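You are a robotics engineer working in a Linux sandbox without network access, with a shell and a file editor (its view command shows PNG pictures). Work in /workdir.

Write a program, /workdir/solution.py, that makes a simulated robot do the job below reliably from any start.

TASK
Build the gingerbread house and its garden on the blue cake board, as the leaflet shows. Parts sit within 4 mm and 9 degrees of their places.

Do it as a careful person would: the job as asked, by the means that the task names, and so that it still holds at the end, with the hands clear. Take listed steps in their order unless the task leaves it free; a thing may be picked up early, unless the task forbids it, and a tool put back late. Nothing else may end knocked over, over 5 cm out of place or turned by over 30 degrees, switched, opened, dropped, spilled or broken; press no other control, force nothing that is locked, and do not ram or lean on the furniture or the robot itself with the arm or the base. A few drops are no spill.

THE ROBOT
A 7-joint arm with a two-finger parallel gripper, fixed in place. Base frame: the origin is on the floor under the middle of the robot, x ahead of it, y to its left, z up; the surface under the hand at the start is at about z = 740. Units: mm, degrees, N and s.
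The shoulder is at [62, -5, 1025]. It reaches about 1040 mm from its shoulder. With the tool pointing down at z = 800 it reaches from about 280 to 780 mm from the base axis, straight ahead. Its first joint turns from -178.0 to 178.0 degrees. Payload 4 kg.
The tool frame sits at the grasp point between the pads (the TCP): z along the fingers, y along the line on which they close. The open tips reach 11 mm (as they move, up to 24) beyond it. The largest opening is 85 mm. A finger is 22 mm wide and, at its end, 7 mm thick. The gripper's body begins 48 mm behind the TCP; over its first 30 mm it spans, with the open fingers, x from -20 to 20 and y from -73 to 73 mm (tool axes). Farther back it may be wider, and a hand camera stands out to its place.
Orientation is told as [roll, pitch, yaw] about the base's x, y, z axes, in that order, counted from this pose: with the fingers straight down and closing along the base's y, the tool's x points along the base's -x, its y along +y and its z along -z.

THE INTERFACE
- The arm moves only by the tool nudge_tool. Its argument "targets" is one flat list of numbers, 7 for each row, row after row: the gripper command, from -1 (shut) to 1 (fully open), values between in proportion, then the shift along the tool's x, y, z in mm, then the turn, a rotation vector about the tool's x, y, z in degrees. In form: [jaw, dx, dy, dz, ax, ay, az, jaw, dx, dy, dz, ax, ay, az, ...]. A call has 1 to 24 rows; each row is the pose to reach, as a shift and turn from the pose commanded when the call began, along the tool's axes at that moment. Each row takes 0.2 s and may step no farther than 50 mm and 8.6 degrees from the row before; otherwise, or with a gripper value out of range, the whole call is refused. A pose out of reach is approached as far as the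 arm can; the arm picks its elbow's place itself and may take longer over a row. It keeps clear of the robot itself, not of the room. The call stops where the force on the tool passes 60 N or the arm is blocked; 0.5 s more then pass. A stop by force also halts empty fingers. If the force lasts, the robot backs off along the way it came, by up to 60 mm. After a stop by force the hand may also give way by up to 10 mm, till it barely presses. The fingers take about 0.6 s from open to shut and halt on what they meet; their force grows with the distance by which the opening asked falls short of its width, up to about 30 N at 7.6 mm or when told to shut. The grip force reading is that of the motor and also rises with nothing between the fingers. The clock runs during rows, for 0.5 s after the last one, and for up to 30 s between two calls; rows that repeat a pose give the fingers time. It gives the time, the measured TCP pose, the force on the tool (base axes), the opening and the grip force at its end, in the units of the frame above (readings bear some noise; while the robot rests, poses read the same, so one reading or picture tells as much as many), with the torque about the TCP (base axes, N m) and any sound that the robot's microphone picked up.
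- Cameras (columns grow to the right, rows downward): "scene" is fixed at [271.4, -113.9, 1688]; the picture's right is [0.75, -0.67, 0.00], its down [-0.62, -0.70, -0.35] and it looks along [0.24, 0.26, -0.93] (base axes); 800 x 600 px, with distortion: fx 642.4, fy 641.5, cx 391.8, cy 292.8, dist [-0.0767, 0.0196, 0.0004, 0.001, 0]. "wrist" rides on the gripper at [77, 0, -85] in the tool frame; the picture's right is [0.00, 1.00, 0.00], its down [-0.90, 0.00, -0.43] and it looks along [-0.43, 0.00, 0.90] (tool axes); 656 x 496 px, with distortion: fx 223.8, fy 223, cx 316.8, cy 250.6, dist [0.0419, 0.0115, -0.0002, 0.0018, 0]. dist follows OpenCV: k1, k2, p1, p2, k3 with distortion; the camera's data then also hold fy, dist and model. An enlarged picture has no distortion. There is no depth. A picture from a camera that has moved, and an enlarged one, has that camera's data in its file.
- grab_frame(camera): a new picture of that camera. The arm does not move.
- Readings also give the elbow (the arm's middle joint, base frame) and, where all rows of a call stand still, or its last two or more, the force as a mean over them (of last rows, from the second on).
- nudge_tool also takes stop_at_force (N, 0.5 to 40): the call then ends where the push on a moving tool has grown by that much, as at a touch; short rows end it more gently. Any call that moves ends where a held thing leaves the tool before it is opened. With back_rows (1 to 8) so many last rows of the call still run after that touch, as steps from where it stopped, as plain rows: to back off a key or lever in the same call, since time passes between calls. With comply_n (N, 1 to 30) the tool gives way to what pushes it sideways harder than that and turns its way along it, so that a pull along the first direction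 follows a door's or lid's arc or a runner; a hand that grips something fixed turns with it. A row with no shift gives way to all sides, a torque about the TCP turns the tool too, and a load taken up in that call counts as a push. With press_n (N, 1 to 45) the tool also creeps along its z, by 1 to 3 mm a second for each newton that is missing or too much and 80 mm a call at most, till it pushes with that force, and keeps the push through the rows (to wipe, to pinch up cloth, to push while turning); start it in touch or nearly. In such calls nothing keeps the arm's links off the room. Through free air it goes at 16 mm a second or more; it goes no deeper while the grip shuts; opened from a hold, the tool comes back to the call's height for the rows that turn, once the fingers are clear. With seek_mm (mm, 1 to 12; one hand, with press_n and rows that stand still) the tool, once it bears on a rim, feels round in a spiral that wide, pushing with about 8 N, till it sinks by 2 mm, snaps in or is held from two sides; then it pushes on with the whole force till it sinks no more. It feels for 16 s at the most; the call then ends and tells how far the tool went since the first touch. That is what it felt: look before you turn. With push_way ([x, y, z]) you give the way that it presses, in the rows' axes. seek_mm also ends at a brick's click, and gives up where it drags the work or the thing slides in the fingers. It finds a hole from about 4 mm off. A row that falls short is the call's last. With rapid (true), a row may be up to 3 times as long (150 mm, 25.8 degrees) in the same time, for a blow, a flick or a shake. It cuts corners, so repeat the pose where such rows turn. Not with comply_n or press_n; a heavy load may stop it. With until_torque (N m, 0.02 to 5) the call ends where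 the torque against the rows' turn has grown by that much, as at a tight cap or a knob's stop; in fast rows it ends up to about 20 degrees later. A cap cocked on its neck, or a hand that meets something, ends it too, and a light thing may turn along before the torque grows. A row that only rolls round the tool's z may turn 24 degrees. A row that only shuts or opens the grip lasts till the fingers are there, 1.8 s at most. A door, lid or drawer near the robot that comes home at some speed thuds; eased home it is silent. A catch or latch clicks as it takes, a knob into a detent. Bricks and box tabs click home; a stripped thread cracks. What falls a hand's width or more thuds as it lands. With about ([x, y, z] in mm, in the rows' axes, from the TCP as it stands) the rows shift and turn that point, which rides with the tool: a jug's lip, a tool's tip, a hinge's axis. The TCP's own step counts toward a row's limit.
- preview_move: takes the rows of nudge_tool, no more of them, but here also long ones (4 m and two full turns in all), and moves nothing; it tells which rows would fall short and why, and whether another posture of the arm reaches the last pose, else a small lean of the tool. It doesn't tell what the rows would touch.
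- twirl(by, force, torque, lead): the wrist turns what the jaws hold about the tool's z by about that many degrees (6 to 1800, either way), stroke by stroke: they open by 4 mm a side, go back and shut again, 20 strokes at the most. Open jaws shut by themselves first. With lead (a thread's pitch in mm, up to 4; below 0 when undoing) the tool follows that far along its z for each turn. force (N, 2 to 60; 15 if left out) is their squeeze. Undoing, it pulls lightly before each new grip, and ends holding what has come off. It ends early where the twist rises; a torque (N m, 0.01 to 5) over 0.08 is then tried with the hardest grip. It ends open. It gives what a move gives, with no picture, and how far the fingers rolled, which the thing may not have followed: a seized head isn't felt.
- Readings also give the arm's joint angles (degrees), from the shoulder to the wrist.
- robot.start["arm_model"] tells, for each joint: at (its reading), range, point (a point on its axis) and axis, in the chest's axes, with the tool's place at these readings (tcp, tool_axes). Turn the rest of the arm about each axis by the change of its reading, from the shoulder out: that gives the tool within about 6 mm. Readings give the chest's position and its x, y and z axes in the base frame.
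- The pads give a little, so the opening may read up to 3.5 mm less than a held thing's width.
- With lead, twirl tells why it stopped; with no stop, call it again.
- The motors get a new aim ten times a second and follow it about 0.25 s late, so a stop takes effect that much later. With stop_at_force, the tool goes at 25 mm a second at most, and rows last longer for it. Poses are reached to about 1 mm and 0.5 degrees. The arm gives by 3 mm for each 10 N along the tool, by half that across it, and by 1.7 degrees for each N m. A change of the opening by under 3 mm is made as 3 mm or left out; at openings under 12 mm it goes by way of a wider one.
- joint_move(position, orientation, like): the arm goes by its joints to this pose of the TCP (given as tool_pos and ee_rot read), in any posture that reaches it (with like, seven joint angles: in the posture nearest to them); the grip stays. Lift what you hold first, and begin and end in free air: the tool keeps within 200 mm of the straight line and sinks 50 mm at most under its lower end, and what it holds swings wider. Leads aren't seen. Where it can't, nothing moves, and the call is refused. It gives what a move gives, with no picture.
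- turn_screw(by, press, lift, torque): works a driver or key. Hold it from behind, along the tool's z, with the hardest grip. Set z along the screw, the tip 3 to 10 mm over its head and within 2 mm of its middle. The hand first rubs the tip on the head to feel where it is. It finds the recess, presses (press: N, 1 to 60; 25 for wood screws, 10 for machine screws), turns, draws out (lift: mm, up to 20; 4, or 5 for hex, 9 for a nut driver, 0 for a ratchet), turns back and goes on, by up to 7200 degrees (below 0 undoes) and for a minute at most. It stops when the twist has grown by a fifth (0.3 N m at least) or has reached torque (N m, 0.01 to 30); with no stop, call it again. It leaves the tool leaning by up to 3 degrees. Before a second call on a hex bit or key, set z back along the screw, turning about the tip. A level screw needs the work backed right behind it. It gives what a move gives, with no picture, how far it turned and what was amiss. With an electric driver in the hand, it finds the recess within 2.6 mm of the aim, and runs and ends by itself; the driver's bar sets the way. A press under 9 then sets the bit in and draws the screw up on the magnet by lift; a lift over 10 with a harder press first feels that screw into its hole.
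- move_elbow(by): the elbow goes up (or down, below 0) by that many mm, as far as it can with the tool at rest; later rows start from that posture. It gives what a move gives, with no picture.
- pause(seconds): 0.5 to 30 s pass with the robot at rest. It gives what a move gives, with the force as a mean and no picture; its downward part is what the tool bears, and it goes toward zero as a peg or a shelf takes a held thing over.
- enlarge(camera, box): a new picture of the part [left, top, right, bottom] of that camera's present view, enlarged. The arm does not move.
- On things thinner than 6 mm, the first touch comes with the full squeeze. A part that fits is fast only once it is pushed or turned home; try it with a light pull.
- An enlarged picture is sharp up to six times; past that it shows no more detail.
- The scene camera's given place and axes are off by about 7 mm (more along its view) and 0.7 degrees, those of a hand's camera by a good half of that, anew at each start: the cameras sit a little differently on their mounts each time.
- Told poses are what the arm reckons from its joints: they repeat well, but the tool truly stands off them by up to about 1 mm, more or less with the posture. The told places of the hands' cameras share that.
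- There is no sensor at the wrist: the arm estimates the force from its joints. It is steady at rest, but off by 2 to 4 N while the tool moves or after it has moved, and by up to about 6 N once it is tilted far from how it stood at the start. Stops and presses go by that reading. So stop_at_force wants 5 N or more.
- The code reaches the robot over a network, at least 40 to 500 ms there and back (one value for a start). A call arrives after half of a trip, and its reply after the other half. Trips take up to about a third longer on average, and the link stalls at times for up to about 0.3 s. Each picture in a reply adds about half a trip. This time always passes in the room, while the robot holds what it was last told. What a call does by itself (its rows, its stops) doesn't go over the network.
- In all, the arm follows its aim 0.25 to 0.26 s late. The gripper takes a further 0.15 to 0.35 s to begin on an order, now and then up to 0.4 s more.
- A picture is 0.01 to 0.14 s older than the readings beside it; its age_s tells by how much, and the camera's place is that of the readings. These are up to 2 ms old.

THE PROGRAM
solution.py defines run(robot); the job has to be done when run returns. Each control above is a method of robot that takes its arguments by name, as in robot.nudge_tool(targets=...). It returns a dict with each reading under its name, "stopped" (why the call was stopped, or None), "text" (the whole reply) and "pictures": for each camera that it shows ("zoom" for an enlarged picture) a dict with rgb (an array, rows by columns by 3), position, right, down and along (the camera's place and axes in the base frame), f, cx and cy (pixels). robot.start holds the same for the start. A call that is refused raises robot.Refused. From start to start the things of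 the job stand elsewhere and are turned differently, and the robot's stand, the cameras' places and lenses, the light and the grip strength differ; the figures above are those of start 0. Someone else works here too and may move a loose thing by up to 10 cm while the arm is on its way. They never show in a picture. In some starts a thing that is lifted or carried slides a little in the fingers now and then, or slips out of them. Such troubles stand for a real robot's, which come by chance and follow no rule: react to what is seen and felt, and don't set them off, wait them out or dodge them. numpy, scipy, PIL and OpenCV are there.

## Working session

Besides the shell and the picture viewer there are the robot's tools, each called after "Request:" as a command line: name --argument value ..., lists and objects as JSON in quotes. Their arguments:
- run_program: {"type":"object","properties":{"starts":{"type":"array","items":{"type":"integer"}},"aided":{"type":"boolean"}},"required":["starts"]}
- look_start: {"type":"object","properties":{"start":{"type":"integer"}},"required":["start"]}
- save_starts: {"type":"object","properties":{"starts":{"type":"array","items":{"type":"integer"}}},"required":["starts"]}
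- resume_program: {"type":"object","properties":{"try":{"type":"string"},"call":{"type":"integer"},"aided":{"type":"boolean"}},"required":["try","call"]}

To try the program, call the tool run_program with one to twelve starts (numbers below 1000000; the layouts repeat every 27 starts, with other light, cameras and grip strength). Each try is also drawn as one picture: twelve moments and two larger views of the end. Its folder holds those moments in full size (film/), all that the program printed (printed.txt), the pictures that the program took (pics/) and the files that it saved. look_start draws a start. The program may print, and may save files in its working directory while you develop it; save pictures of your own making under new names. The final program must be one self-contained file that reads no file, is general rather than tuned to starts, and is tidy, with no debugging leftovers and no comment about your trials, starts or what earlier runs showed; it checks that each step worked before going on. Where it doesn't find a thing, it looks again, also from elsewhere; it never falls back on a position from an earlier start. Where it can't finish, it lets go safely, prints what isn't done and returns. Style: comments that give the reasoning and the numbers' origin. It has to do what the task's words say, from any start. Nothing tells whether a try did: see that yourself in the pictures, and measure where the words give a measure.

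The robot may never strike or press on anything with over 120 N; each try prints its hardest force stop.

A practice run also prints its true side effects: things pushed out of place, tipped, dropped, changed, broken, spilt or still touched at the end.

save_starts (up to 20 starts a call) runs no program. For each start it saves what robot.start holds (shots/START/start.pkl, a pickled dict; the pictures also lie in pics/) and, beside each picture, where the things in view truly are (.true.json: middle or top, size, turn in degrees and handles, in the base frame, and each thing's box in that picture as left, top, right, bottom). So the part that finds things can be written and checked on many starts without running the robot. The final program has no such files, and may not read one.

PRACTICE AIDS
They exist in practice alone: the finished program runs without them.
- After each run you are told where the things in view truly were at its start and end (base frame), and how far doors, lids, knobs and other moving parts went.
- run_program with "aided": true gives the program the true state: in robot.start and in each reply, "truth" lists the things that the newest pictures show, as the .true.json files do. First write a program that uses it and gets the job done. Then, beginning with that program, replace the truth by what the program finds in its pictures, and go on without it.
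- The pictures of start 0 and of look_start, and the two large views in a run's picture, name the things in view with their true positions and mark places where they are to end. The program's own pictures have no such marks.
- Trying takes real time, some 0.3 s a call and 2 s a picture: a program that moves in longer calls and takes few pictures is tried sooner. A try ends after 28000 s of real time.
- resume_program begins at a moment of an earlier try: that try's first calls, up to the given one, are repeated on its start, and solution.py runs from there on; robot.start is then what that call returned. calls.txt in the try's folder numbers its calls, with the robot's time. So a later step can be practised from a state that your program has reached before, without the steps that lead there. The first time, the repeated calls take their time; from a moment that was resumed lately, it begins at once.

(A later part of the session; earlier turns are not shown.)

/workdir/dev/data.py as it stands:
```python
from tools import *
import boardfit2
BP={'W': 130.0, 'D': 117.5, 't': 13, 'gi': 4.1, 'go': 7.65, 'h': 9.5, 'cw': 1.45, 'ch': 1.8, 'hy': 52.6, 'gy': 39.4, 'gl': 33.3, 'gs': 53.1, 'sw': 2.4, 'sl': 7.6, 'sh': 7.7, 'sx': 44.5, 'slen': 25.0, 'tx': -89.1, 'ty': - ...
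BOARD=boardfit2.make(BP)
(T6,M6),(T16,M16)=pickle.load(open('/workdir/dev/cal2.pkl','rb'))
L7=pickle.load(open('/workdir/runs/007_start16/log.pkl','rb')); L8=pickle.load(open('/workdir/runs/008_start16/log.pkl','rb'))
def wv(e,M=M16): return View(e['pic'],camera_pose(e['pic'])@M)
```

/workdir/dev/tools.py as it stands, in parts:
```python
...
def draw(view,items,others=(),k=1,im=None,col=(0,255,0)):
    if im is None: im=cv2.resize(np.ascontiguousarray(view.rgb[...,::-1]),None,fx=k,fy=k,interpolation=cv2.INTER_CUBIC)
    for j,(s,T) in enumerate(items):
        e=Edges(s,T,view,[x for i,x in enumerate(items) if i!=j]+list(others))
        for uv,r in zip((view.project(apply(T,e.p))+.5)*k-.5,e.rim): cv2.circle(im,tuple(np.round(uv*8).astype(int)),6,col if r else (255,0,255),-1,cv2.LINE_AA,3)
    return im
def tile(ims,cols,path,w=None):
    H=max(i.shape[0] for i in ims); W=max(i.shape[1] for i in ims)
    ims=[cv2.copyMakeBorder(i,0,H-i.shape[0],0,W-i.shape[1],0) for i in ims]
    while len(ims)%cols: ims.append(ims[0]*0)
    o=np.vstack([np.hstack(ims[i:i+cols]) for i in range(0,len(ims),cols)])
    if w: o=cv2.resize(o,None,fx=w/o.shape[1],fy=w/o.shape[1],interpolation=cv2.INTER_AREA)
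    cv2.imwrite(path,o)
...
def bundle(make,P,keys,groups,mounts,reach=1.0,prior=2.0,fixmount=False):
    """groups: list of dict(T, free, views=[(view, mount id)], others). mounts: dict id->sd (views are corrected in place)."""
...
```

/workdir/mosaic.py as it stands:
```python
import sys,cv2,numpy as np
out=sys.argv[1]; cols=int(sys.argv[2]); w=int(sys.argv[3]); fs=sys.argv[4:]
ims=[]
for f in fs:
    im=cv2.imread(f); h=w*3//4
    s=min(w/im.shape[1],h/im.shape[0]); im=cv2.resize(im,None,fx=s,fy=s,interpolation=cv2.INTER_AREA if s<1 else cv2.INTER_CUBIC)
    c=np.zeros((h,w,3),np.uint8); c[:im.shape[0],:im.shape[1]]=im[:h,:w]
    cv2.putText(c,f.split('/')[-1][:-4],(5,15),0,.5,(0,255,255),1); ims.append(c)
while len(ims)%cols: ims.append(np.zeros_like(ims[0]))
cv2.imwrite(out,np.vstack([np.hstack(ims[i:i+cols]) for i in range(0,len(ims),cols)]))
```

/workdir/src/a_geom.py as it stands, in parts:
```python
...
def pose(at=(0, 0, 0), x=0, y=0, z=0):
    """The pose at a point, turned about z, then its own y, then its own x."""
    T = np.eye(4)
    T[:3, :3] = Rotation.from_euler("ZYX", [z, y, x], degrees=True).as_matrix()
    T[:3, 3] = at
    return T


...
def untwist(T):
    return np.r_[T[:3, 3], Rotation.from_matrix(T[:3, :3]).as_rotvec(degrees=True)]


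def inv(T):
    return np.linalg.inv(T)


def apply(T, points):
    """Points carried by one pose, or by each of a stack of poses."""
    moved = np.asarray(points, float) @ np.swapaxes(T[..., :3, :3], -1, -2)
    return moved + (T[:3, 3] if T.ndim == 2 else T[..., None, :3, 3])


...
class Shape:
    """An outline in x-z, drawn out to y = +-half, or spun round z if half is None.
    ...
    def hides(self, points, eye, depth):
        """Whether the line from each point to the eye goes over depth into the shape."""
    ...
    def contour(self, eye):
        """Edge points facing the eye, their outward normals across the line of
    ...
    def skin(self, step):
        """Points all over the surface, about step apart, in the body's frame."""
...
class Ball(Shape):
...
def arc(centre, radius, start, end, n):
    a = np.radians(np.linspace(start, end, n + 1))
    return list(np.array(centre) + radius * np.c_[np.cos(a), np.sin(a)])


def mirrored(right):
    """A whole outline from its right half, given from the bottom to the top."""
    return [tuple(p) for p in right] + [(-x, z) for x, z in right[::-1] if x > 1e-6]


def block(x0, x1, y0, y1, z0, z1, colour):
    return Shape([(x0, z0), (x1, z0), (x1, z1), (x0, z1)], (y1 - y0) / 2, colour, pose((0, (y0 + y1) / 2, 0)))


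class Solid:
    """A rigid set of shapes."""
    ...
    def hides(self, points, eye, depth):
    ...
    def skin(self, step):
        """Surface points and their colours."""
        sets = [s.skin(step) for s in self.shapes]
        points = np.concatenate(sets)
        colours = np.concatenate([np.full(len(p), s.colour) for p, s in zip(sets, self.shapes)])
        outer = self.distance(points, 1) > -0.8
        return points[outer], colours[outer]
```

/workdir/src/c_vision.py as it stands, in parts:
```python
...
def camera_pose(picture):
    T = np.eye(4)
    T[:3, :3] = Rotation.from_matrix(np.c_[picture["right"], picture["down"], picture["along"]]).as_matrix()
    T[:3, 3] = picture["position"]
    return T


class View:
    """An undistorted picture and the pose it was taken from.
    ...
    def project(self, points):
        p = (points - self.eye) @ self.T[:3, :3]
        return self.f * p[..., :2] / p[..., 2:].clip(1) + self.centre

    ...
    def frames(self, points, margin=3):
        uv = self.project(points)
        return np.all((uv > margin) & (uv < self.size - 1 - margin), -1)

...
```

View /workdir/pics/a.png

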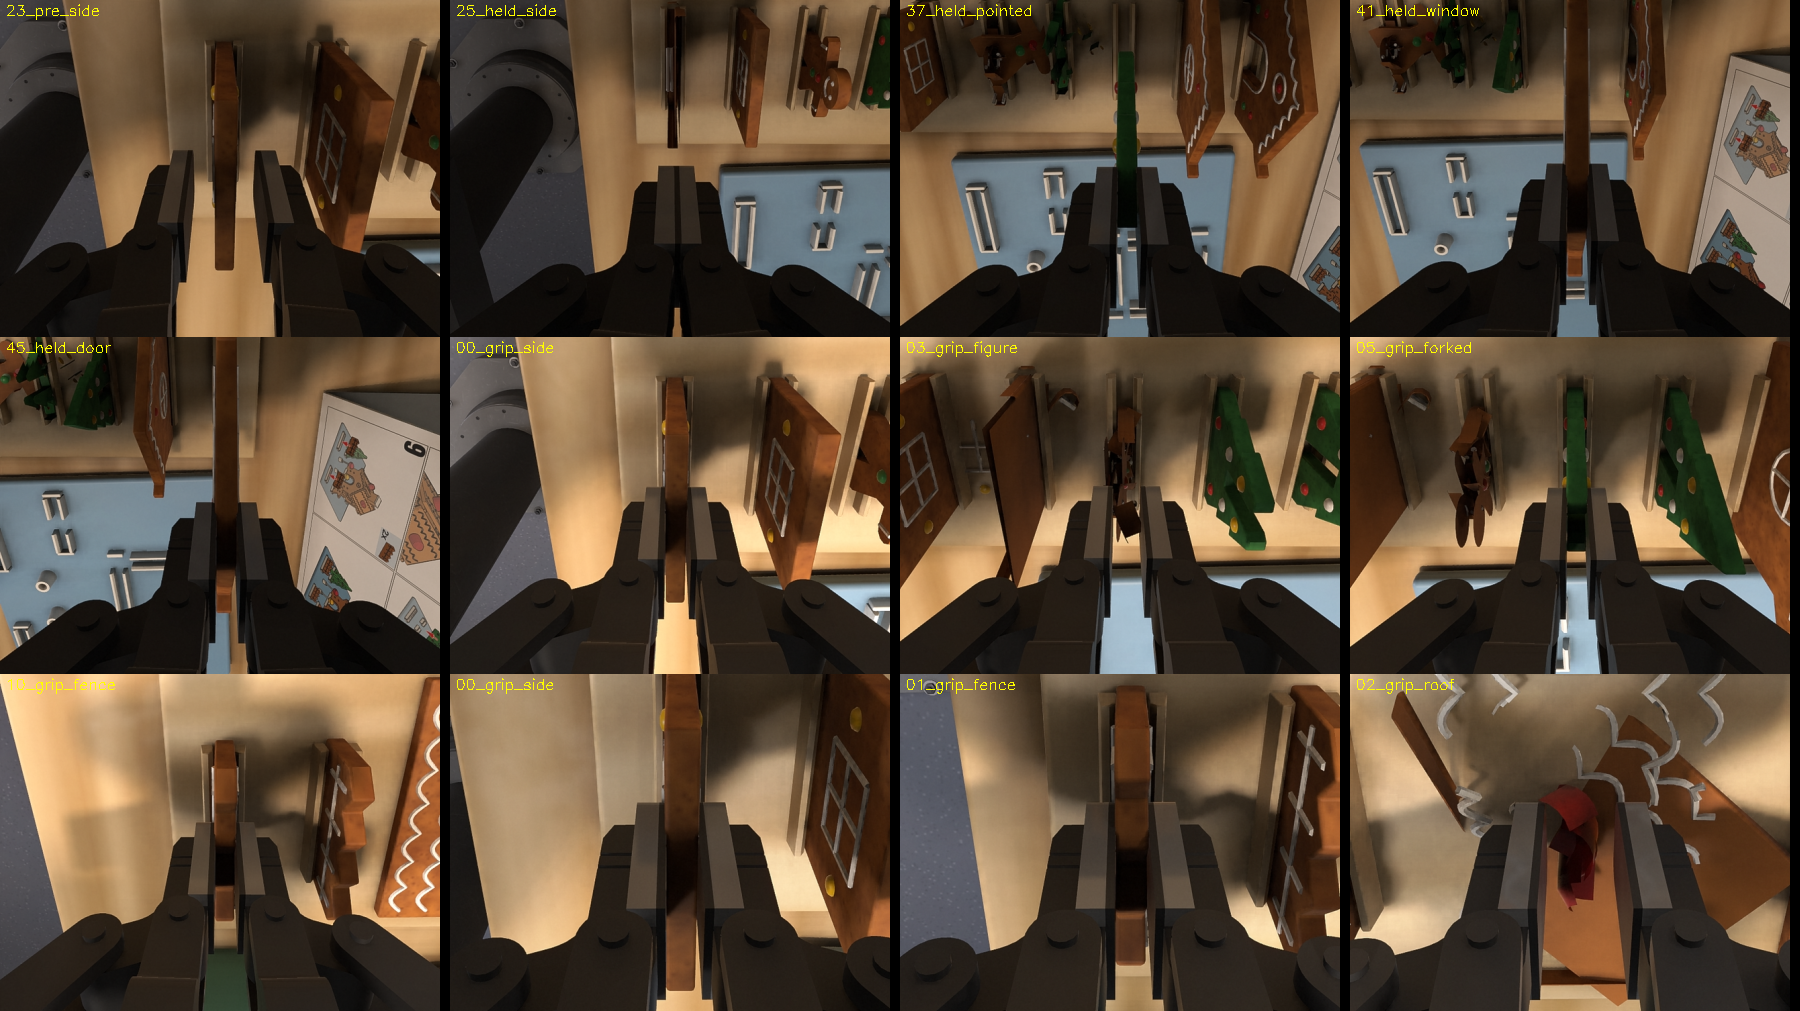

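View /workdir/pics/b.png

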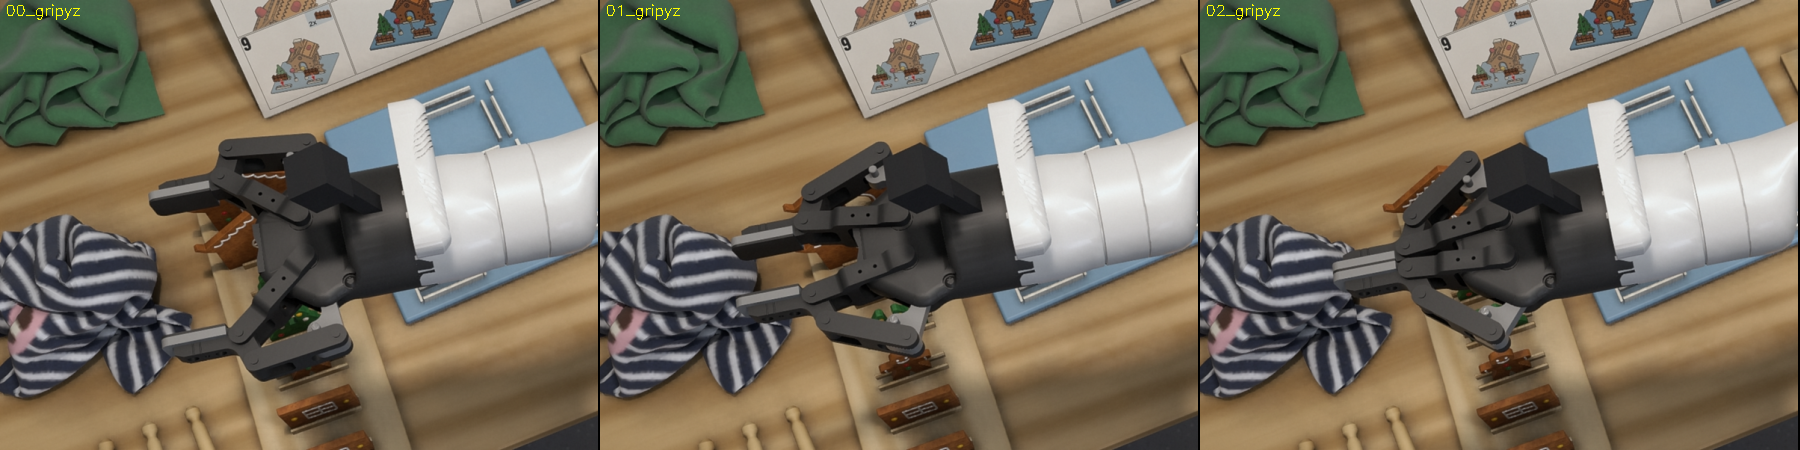

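```bash
cd /workdir && cat > dev/pmodels.py <<'EOF'
from data import *
def plate(o,c='ginger',h=3.5): return Solid([Shape(mirrored(o),h,c)])
def gable(P,door=False):
    g=P; o=[(g['w'],0),(g['w2'],g['z1']),(g['x2'],g['z2']),(g['x3'],g['z3']),(g['x4'],g['z4']),(g['x5'],g['z5']),(0,g['top'])]
    if door: o=arc((0,g['dz']),g['dr'],90,0,6)+[(g['dr'],0)]+o
    return plate(o,h=g['h'])
GAB=dict(w=50.2,w2=50.2,z1=48.7,x2=59.8,z2=55.3,x3=66.7,z3=65.2,x4=63,z4=68,x5=57,z5=61.6,top=106,dz=34,dr=13.2,h=3.5)
def side(P): return plate([(P['w'],0),(P['w'],P['top'])],h=P['h'])
SIDE=dict(w=34.6,top=62,h=3.5)
def tree(P,forked):
    g=P; o=[(g['w'],0),(g['w'],g['z0']),(g['x1'],g['z1']),(g['x2'],g['z1']),(g['x2'],g['z2']),(g['x3'],g['z3']),(g['x4'],g['z3']),(g['x4'],g['z4'])]
    if forked: o+=[(g['x5'],g['fz']),(g['x6'],g['fz']),(g['s'],g['z6']),(g['s'],g['sz']),(0,g['sz'])]
    else: o=[(0,g['pz']),(g['s'],g['pz']),(g['s'],g['z7']),(g['x7'],0)]+o+[(g['x8'],g['top'])]
    return plate(o,'green',g['h'])
TREE=dict(w=29,z0=15,x1=20.8,z1=29,x2=24.1,z2=32.5,x3=15.3,z3=48,x4=18.6,z4=51.5,x5=11,fz=66,x6=6.5,z6=62,s=4.3,sz=34,pz=35,z7=4,x7=6,x8=1.5,top=86,h=3.5)
def figure(P):
    g=P
    return plate([(0,g['cz']),(g['fx'],0),(g['w'],0),(g['w'],g['z0']),(g['x1'],g['z1']),(g['x1'],g['az']-g['ar'])]+arc((g['ax'],g['az']),g['ar'],-90,90,6)+[(g['nx'],g['nz'])]+arc((0,g['hz']),g['hr'],-50,90,8),h=g['h'])
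FIG=dict(cz=19,fx=5,w=19,z0=11,x1=11,z1=29,ax=19.5,az=41.5,ar=5.5,nx=5,nz=47.5,hz=57,hr=10.2,h=3.5)
def fence(P):
    g=P; w=g['w']; return plate([(w,0),(w,g['z0']),(w*.75,g['top']),(w*.5,g['z0']),(w*.25,g['top']),(0,g['z0'])],h=g['h'])
FENCE=dict(w=32,z0=26.5,top=33,h=3.5)
def roof(P):
    g=P; return Solid([block(-g['w'],g['w'],-g['l'],g['l'],0,g['t'],'ginger'),Shape([(0,g['t']),(g['r0'],g['t']),(g['r1'],g['z1']),(g['r2'],g['z2']),(g['r3'],g['top']),(0,g['top'])],None,'red',pose((g['kx'],0,0)))])
ROOF=dict(w=34.5,l=54,t=7,r0=9,r1=9,z1=18,r2=7.8,z2=22.5,r3=5,top=25,kx=0)
def chimney(P):
    g=P; return Solid([Shape(mirrored([(0,g['v']),(g['w'],0),(g['w'],g['z'])]),g['h'],'ginger'),block(-g['cw'],g['cw'],-g['ch'],g['ch'],g['z'],g['top'],'white')])
CHIM=dict(v=12,w=16,z=33,h=11,cw=16,ch=11,top=36)
def lolly(P,c):
    g=P; return Solid([Ball(g['r'],c),Shape([(0,-g['l']),(g['s'],-g['l']),(g['s'],-10),(0,-10)],None,'white')])
LOL=dict(r=11,l=56,s=2.25)
EOF
cat > dev/partfit.py <<'EOF'
from pmodels import *
W=pickle.load(open('dev/scenecal16.pkl','rb'))
def sv(e):
    return View(e['pic'],W@camera_pose(e['pic']),wobble=.05,screens=[(Solid([block(-14,14,-30,30,-150,33,None)]),e['T'])])
parts={'window':(lambda P:gable(P),GAB,pose((603,338,750),z=-90),L7[42],116.4),'door':(lambda P:gable(P,True),GAB,pose((648,338,750),z=-90),L7[46],116.8),
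 'pointed':(lambda P:tree(P,0),TREE,pose((558,338,750),z=-90),L7[38],96),'forked':(lambda P:tree(P,1),TREE,pose((513,338,750),z=-90),L8[6],83),
 'side':(side,SIDE,pose((423,338,750),z=-90),L8[1],78),'side2':(side,SIDE,pose((378,338,750),z=-90),None,0),'figure':(figure,FIG,pose((468,338,750),z=-90),None,0),
 'fence':(fence,FENCE,pose((391,-114,750),z=-89),L8[11],48.7),'fence2':(fence,FENCE,pose((433,-113,750),z=-89),None,0),
 'roof':(roof,ROOF,pose((496,-112,750),z=1),None,0),'roof2':(roof,ROOF,pose((588,-111,750),z=1),None,0),'chimney':(chimney,CHIM,pose((666,-109,750),z=-89),None,0),
 'red':(lambda P:lolly(P,'red'),LOL,pose((666,-158,806)),None,0),'yellow':(lambda P:lolly(P,'yellow'),LOL,pose((667,-63,806)),None,0)}
V=[wv(e) for e in L7[7:23]]
for v,e in zip(V,L7[7:23]): v.screens=[(Solid([block(-12,12,s*42-(s<0)*30,s*42+(s>0)*30,-80,12,None) for s in(-1,1)]),e['T'])]
rails=[(Solid([block(-32,32,4,8,0,9,None),block(-32,32,-8,-4,0,9,None)]),p[2]) for n,p in parts.items() if n[:4] not in('roof','chim','red','yell')]
rails+=[(Solid([Shape([(0,0),(8,0),(7,14),(0,14)],None,None)]),pose((*p,750))) for p in((666,-156),(667,-65))]
world={n:(p[0](p[1]),p[2]) for n,p in parts.items()}
ims=[]; out={}
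for n,(mk_,P,T,show,dz) in parts.items():
    others=[w for k,w in world.items() if k!=n]+rails
    vs=[v for v in V if v.frames(T[:3,3])]
    f=fit(mk_(P),T,vs,[3,3,1,2 if n in('red','yellow') else .5,2 if n in('red','yellow') else .5,2],others,reach=3)
    G=[dict(T=f.T,free=[2,2,.3,.5,.5,1],views=[(v,None) for v in vs],others=others)]
    if show is not None:
        v=sv(show); S=show['T']@pose((3.4,0,dz),x=180); g=fit(mk_(P),S,[v],[3,10,3,1,2,1],reach=3); G.append(dict(T=g.T,free=[2,10,2,1,1,1],views=[(v,None)]))
    P0=P
    for it in range(4): P,sd,_,q=bundle(mk_,P,list(P),G,{},reach=2 if it<2 else 1,prior=.5)
    print(n,round(f.quality,2),round(q,2),np.round(untwist(G[0]['T']),1),{k:round(float(P[k]),1) for k in P if sd[k]<.35})
    out[n]=G[0]['T']
    if show is not None: ims.append(draw(v,[(mk_(P),G[1]['T'])],k=.8))
pickle.dump(out,open('dev/poses16.pkl','wb'))
tile(ims,3,'pics/a.png')
EOF
time python dev/partfit.py
```

```text
window 0.87 0.64 [603.5 337.7 750.2   0.    0.  -90.1] {'w': 50.3, 'w2': 50.3, 'z1': 48.7, 'x2': 59.5, 'z2': 55.3, 'x3': 66.7, 'z3': 64.6, 'x4': 63.0, 'z4': 67.3, 'x5': 57.4, 'z5': 61.6, 'top': 106.7, 'h': 3.3}
door 0.88 0.91 [649.  337.8 749.7   0.1  -0.1 -90.1] {'w': 50.4, 'w2': 50.3, 'z1': 48.7, 'x2': 59.5, 'z2': 55.3, 'x3': 66.8, 'z3': 64.7, 'x4': 63.2, 'z4': 67.1, 'x5': 57.6, 'z5': 61.4, 'top': 106.6, 'dz': 34.4, 'dr': 13.2, 'h': 3.4}
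pointed 0.83 0.7 [558.5 337.8 748.6   0.2  -0.1 -90. ] {'w': 29.4, 'z0': 12.2, 'x1': 20.1, 'z1': 28.9, 'x2': 24.4, 'z2': 29.5, 'x3': 15.5, 'x4': 18.7, 'z4': 49.4, 's': 4.2, 'pz': 36.3, 'x7': 6.1, 'x8': 0.8, 'h': 3.3}
forked 0.79 0.75 [513.2 337.9 749.2   0.1   0.  -90. ] {'w': 29.3, 'z0': 11.8, 'x1': 20.0, 'z1': 28.8, 'x2': 24.4, 'z2': 28.8, 'x3': 15.5, 'x4': 18.8, 'z4': 48.4, 'x5': 10.0, 'fz': 67.3, 'x6': 6.1, 's': 4.3, 'sz': 35.0, 'h': 3.5}
side 0.94 0.81 [422.2 337.8 750.1  -0.5   0.3 -90.1] {'w': 34.4, 'top': 62.4, 'h': 3.4}
side2 0.92 0.91 [377.6 337.9 749.4   0.1  -0.2 -90.1] {'w': 34.6, 'h': 3.3}
figure 0.76 0.75 [468.1 337.8 749.8   0.1  -0.1 -90.1] {'w': 18.9, 'x1': 11.2, 'ax': 20.5, 'az': 40.8, 'ar': 4.4, 'nz': 47.8, 'hz': 57.8, 'hr': 11.4, 'h': 3.5}
fence 0.95 0.97 [ 390.6 -113.4  749.9   -0.5    0.3  -89.1] {'w': 32.2, 'z0': 26.6, 'top': 33.5, 'h': 3.2}
fence2 0.92 0.78 [ 433.9 -112.7  750.1    0.6   -1.3  -89.2] {'w': 32.3, 'h': 3.3}
roof 0.98 0.82 [ 496.  -111.8  751.8    0.    -0.1    0.8] {'w': 34.6, 'l': 54.1, 't': 5.3, 'r0': 8.9, 'r1': 8.6, 'r2': 7.4, 'z2': 20.9, 'r3': 4.4, 'top': 23.9, 'kx': -0.1}
roof2 0.98 0.89 [ 588.3 -110.4  751.7    0.1    0.3    0.9] {'w': 34.8, 'l': 54.2, 't': 4.9, 'r0': 8.8, 'r1': 8.7, 'r3': 4.5, 'top': 24.2, 'kx': -0.0}
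chimney 0.7 0.93 [ 666.2 -109.1  750.6   -0.2    0.4  -89.2] {'w': 15.8, 'z': 33.4, 'h': 10.7, 'cw': 16.3, 'ch': 11.3, 'top': 37.2}
red 0.72 0.75 [ 665.5 -157.9  807.3    2.7    0.4    0. ] {'r': 11.0, 's': 1.8}
yellow 0.81 0.77 [669.1 -63.8 807.    1.4   3.5   0. ] {'r': 11.2, 's': 2.0}
real	0m8.168s
user	0m7.846s
sys	0m0.462s
```

View /workdir/pics/a.png

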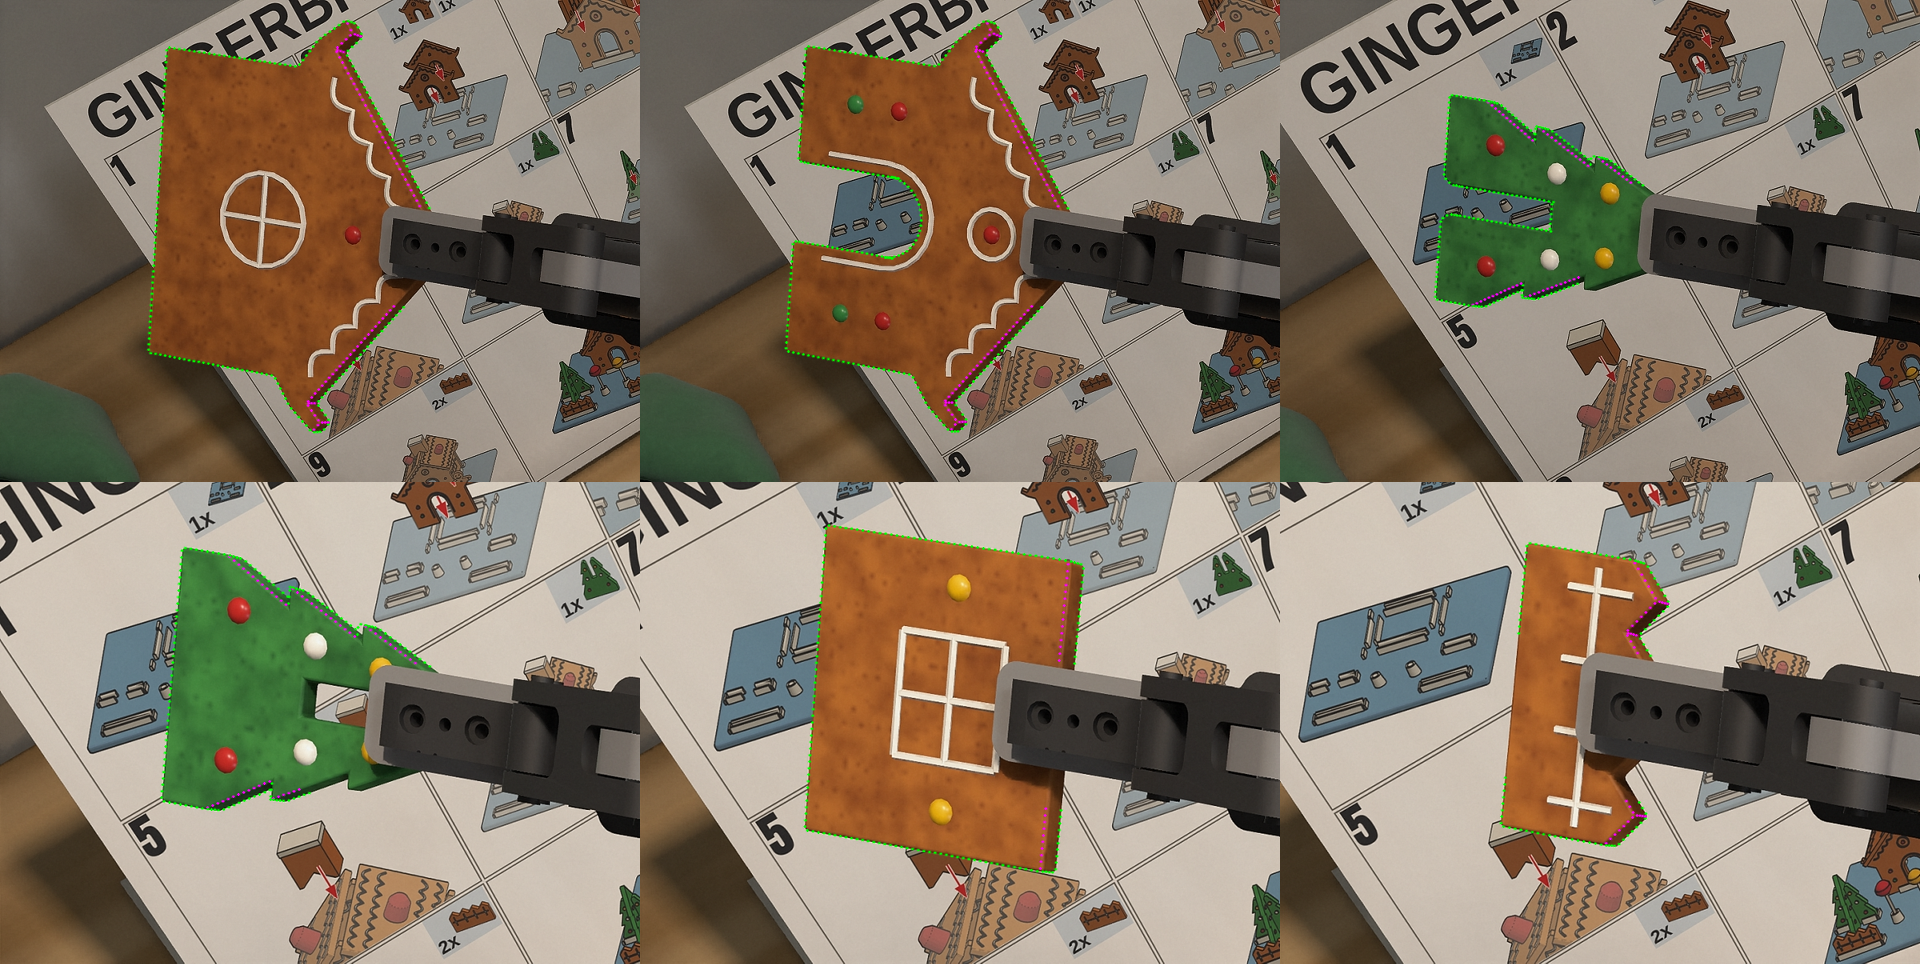

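```bash
cd /workdir && python - <<'EOF'
import json,glob,numpy as np,collections
D=collections.defaultdict(list)
for s in range(27):
    th=[]
    for c in ('scene','wrist'):
        for t in json.load(open(f'shots/{s}/pics/000_{c}.true.json'))['things']:
            if not any(u['name']==t['name'] and u['centre']==t['centre'] for u in th): th.append(t)
    f=[t for t in th if 'fence' in t['name']]; r=[t for t in th if 'roof' in t['name']]
    if len(f)<2 or len(r)<2: print(s,'missing',len(f),len(r)); continue
    f.sort(key=lambda t:np.hypot(*t['centre'][:2])); r.sort(key=lambda t:np.hypot(*t['centre'][:2]))
    a=np.radians(f[0]['yaw']+90); R=np.array([[np.cos(a),np.sin(a)],[-np.sin(a),np.cos(a)]]); o=np.array(f[0]['centre'][:2])
    for t in th:
        n=t['name']+('2' if t in (f[1],r[1]) else '')
        D[n].append([*(R@(np.array(t['centre'][:2])-o)),(t['yaw']-f[0]['yaw']+180)%360-180,*t['size'],t['foot_top_z'][1]])
for n,v in D.items():
    v=np.array(v); print('%-26s'%n,len(v),'x %.0f..%.0f y %.0f..%.0f yaw %.0f..%.0f'%(v[:,0].min(),v[:,0].max(),v[:,1].min(),v[:,1].max(),v[:,2].min(),v[:,2].max()),v[0,3:6],'top',v[:,6].max())
EOF
python mosaic.py pics/a.png 3 640 shots/{4,5,20,22,24,17}/pics/000_scene.png
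```

```text
blue cake board            27 x 78..218 y 216..240 yaw -173..174 [260. 235.  28.] top 768.0
gingerbread window gable   27 x 202..261 y 440..468 yaw -4..6 [133.   7. 106.] top 856.0
gingerbread door gable     27 x 247..305 y 438..470 yaw -4..6 [133.   7. 106.] top 856.0
gingerbread side piece     54 x -23..81 y 434..470 yaw -4..6 [69.  7. 62.] top 812.0
gingerbread roof piece     27 x 105..105 y -1..1 yaw 90..90 [ 69. 108.  25.] top 775.0
gingerbread roof piece2    27 x 197..197 y -2..1 yaw 90..90 [ 69. 108.  25.] top 775.0
gingerbread chimney        27 x 261..332 y -22..31 yaw -164..163 [32. 22. 36.] top 786.0
forked tree half           27 x 112..171 y 441..467 yaw -4..6 [58.  7. 66.] top 816.0
pointed tree half          27 x 157..216 y 441..468 yaw -4..6 [58.  7. 86.] top 836.0
gingerbread figure         27 x 66..125 y 441..466 yaw -4..6 [50.  7. 67.] top 817.0
red lollipop               27 x 3..314 y -49..82 yaw -172..127 [22. 22. 67.] top 818.0
yellow lollipop            27 x 239..341 y 14..132 yaw -115..164 [22. 22. 67.] top 818.0
gingerbread fence          27 x 0..0 y 0..0 yaw 0..0 [64.  7. 33.] top 783.0
gingerbread fence2         27 x 41..42 y -1..1 yaw 0..0 [64.  7. 33.] top 783.0
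slotted holder             7 x 117..165 y 442..456 yaw -3..5 [135. 325.  19.] top 759.0
flat holder                9 x 140..140 y 0..1 yaw 0..0 [135. 325.  24.] top 764.0
peg block                  6 x -14..8 y -166..-162 yaw -1..0 [150.  60.  40.] top 780.0
dolly peg                  3 x 26..27 y 569..569 yaw 5..5 [ 15.  15. 110.] top 757.0
folded t-shirt             2 x 190..190 y -185..-185 yaw 1..1 [189. 229.  21.] top 782.0
```

View /workdir/pics/a.png

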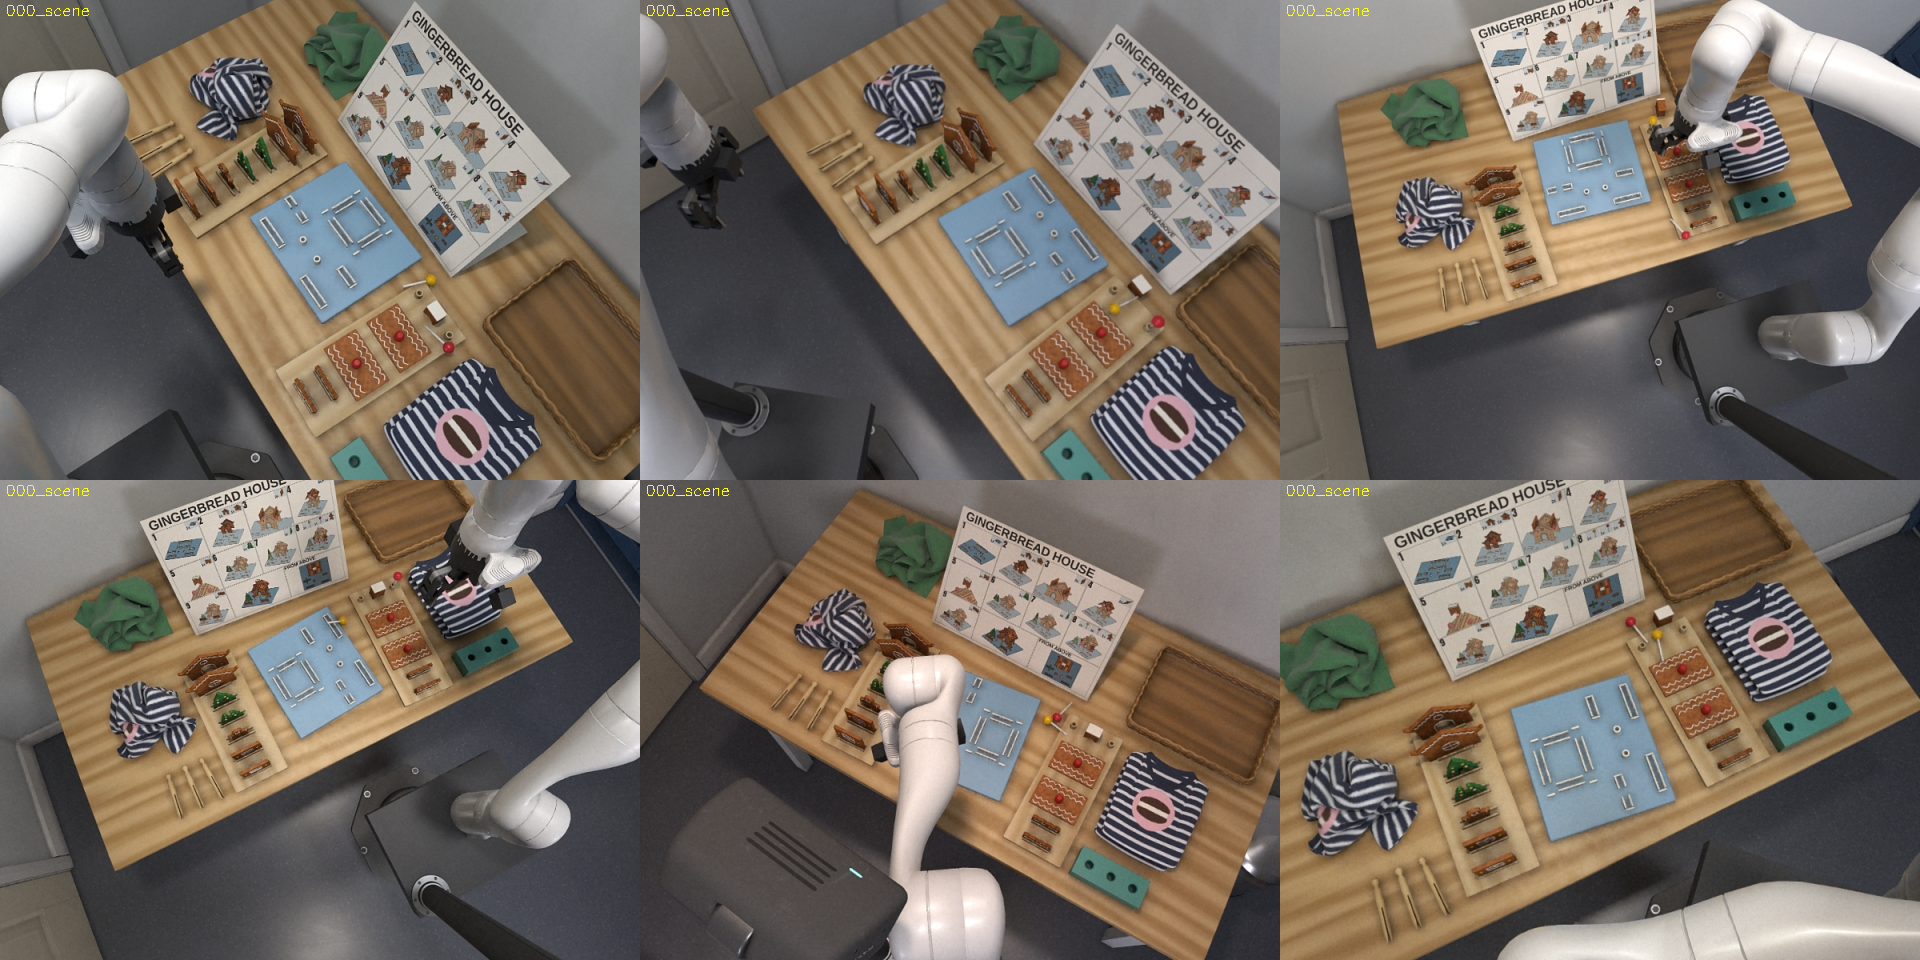

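```bash
cd /workdir && cat > src/b_models.py <<'EOF'
from a_geom import *  # DEV

# ------------------------------------------------------------------ the hand

PAD = 7.5          # a finger's thickness at its end
LINK = 57.1        # the length of the links on which a finger swings


def tip(opening):
    """How far the finger tips reach past the TCP: 11 mm when open, about 24 when shut."""
    return np.sqrt(LINK ** 2 - (opening / 2 - 5.2) ** 2) - 32.4


@lru_cache(maxsize=None)
def fingers(opening):
    """Both fingers with their linkages, in the tool frame."""
    y, z = opening / 2, tip(opening)
    swing = 40.8 - np.degrees(np.arcsin((y - 5.2) / LINK))
    knee = np.array([30.6, -83.1]) + arc((0, 0), 31.8, swing - 7.4, 0, 1)[0]
    inner = [(y + 1, z - 37), (y + 14, z - 37), (y + 14, z - 51), (20, -78), (6, -78)]
    back = [(y + 5, z - 4), (y + 13, z - 4), (y + 17, z - 36), (y + 5, z - 36)]
    outer = [(y + 2, z - 36), (y + 19, z - 36), (y + 30, z - 46), knee + (7, 3), knee + (4, -7), (30, -90), (14, -80)]
    shapes = []
    for side in (-1, 1):
        pad = [(-11, z - 37.5), (11, z - 37.5), *arc((7, z - 4), 4, 0, 90, 3), *arc((-7, z - 4), 4, 90, 180, 3)]
        shapes.append(Shape(pad, PAD / 2, None, pose((0, side * (y + PAD / 2), 0))))
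        for outline, half in ((back, 7.5), (outer, 13.5), (inner, 19.5)):
            shapes.append(Shape(outline, half, None, pose(z=90 * side)))
    return Solid(shapes)


# The gripper's base, the wrist, the hand camera and the module behind it.
WRIST = Solid([
    Shape([(0, -66), (20, -66), (39, -80), (39, -145), (48, -150), (48, -330), (0, -330)], None, None),
    block(35, 103, -20, 20, -125, -76, None),
    block(35, 80, -48, 48, -175, -140, None),
])
WRIST_LENGTH = 310     # from the TCP to the middle of the wrist


@lru_cache(maxsize=None)
def hand_points(opening):
    return np.r_[fingers(opening).skin(5)[0], WRIST.skin(12)[0]]


# ------------------------------------------------------------------ the kit
# Sizes are those of the kit's parts. A plate's frame is at the middle of its foot,
# with z up and y through its thickness.

THICK = 7.0
TABLE_TOP = 740.0


def plate(right, colour="ginger"):
    return Solid([Shape(mirrored(right), THICK / 2, colour)])


def rails(at, half, colour):
    """Two chamfered rails that leave 0.6 mm on each side of a plate."""
    profile = [(4.1, 0), (7.65, 0), (7.65, 9.5), (5.55, 9.5), (4.1, 7.7)]
    return [Shape(profile, half, colour, at @ pose(z=turn)) for turn in (90, -90)]


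def stops(at, x):
    """The two blocks that close a slot's ends."""
    profile = [(x, 0), (x + 2.4, 0), (x + 2.4, 7.2), (x + 1.9, 7.7), (x + 0.5, 7.7), (x, 7.2)]
    return [Shape(profile, 7.6, "white", at @ pose(z=turn)) for turn in (0, 180)]


def socket(at, colour):
    return [Shape([(2.8, 0), (7.9, 0), (6.55, 14.8), (4.0, 14.8), (2.8, 11)], None, colour, at)]


# Places on the board: its frame is at the middle of its top, y from the garden to the house.
HOUSE = pose((0, 52.6, 0))
FRONT, BACK = (HOUSE @ pose((0, y, 0)) for y in (-39.4, 39.4))
WALLS = [HOUSE @ pose((x, 0, 0), z=90) for x in (-44.5, 44.5)]
TREE = pose((-89.1, -32.4, 0))
FIGURE_SLOT = pose((83.0, -30.4, 0))
FENCE_SLOTS = [pose((x, -99.1, 0)) for x in (-72.9, 72.9)]
SOCKETS = [pose((x, -58.7, 0)) for x in (-24.3, 24.3)]

BOARD_THICK = 13.0
BOARD = Solid([block(-130, 130, -117.5, 117.5, -BOARD_THICK, 0, "blue")] + sum(
    [rails(at, 33.3, "white") + stops(at, 53.1) for at in (FRONT, BACK)]
    + [rails(at, 25, "white") for at in WALLS]
    + [rails(TREE @ pose((x, 0, 0)), 10.5, "white") for x in (-18.8, 18.8)] + [stops(TREE, 30.6)]
    + [rails(FIGURE_SLOT, 19, "white") + stops(FIGURE_SLOT, 20.5)]
    + [rails(at, 32.3, "white") + stops(at, 33.6) for at in FENCE_SLOTS]
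    + [socket(at, "white") for at in SOCKETS], []))

# The two holders: frames at the middle of their tops, x along their length.
HOLDER_THICK = 10.0
HOLDER_SLAB = block(-162.5, 162.5, -67.5, 67.5, -HOLDER_THICK, 0, "wood")
SLOTS = [pose((45 * k, 0, 0), z=90) for k in range(-3, 4)]
FENCE_RESTS = [pose((x, 0, 0), z=90) for x in (-140, -98)]
ROOF_RESTS = [pose((x, 0, 0)) for x in (-35, 57)]
STICK_RESTS = [pose((135, y, 0)) for y in (-46, 46)]
SLOTTED = Solid([HOLDER_SLAB] + sum([rails(at, 32, "wood") for at in SLOTS], []))
FLAT = Solid([HOLDER_SLAB] + sum([rails(at, 30, "wood") for at in FENCE_RESTS]
                                 + [socket(at, "wood") for at in STICK_RESTS], []))

# The leaflet is an A3 card that leans back by 27 degrees; its frame is at the middle
# of its lower edge, y away from the reader.
CARD = Shape([(-210, 0), (210, 0), (210, 297), (-210, 297)], 0.5, "white", pose(x=-27))
LEAFLET = Solid([CARD])
LEAFLET_ROOM = Solid([Shape([(-3, 0), (195, 0), (140, 272), (130, 272)], 218, None, pose(z=90))])

GABLE = [(50.1, 0), (50.1, 48.4), (59.3, 55.0), (66.5, 64.3), (62.9, 66.9), (57.3, 61.2), (0, 106)]
TIERS = [(29.1, 0), (29.1, 11.8), (19.9, 28.4), (24.3, 28.4), (15.3, 47.6), (18.6, 47.6)]
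PITCH = 38.0       # of the gables' slopes
STICK = 56.5       # from the middle of a lollipop's head to the end of its stick

WINDOW = plate(GABLE)
DOOR = plate(arc((0, 34.2), 13.1, 90, 0, 6) + [(13.1, 0)] + GABLE)
SIDE = plate([(34.5, 0), (34.5, 62)])
FORKED = plate(TIERS + [(9.8, 66), (6.1, 66), (4.25, 62), (4.25, 34.5), (0, 34.5)], "green")
POINTED = plate([(0, 35.7), (4.25, 35.7), (4.25, 4), (6.1, 0)] + TIERS + [(0.3, 86)], "green")
FIGURE = plate([(0, 19), (5, 0), (18.9, 0), (18.9, 11), (11.1, 29), (11.1, 36.3)] + arc((20.3, 41.2), 4.8, -90, 90, 6)
               + [(5, 47.5)] + arc((0, 56.8), 10.6, -50, 90, 8))
FENCE = plate([(32.1, 0), (32.1, 26.4), (24.1, 33.2), (16, 26.4), (8, 33.2), (0, 26.4)])
ROOF = Solid([block(-34.6, 34.6, -54, 54, 0, THICK, "ginger"),
              Shape([(0, 7), (8.9, 7), (8.7, 19), (7.4, 22.5), (4.5, 25.3), (0, 25.3)], None, "red")])
CHIMNEY = Solid([Shape(mirrored([(0, 12.3), (15.9, 0), (15.9, 33.3)]), 10.9, "ginger"),
                 block(-16.2, 16.2, -11.2, 11.2, 33.3, 36.5, "white")])


def lollipop(colour):
    """Its frame is at the middle of the head, with the stick along -z."""
    return Solid([Ball(11, colour), Shape([(0, -STICK), (2, -STICK), (2, -10), (0, -10)], None, "white")])
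EOF
cat > /tmp/t.py <<'EOF'
import sys; sys.path.insert(0,'/workdir/dev')
from data import *
import b_models as B
def wire(view,solid,T,im,k=1,col=(0,255,0)):
    eye=apply(inv(T),view.eye)
    for s in solid.shapes:
        p,m,r=s.contour(eye); ok=~solid.hides(p+.2*m,eye,.3)
        for uv in view.project(apply(T,p[ok]))*k: cv2.circle(im,tuple(np.round(uv*8).astype(int)),6,col,-1,cv2.LINE_AA,3)
    return im
print([np.round(untwist(inv(e['T'])@camera_pose(e['pic'])),2) for e in (L7[23],L7[2],L7[3],L8[0],L8[5])])
ims=[]
for e in (L7[23],L8[0],L7[9]):
    v=wv(e); im=np.ascontiguousarray((255*(v.rgb[...,::-1]/255)**.6).astype(np.uint8)); wire(v,B.fingers(e['opening']),e['T'],im); ims.append(im); print(e['opening'])
L6=pickle.load(open('runs/006_start6/log.pkl','rb'))
v=View(L6[0]['pic'],camera_pose(L6[0]['pic']))
for e in L6[:3]:
    v=View(e['pic'],camera_pose(e['pic'])); im=np.ascontiguousarray((255*(v.rgb[...,::-1]/255)**.6).astype(np.uint8)); wire(v,B.fingers(max(e['opening'],1)),e['T'],im); wire(v,B.WRIST,e['T'],im,col=(0,0,255)); ims.append(cv2.resize(im,None,fx=.82,fy=.82,interpolation=cv2.INTER_AREA))
tile(ims,3,'pics/a.png')
EOF
python /tmp/t.py
```

```text
[array([ 76.9 ,   0.27, -84.3 , -20.  , -19.93,  88.48]), array([ 76.88,  -0.07, -84.64, -20.02, -20.04,  88.4 ]), array([ 76.89,  -0.51, -84.07, -20.04, -20.04,  88.41]), array([ 77.  ,   0.37, -84.2 , -20.01, -19.92,  88.47]), array([ 76.85,   0.33, -84.53, -19.97, -19.95,  88.5 ])]
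21.6
6.8
85.3
```

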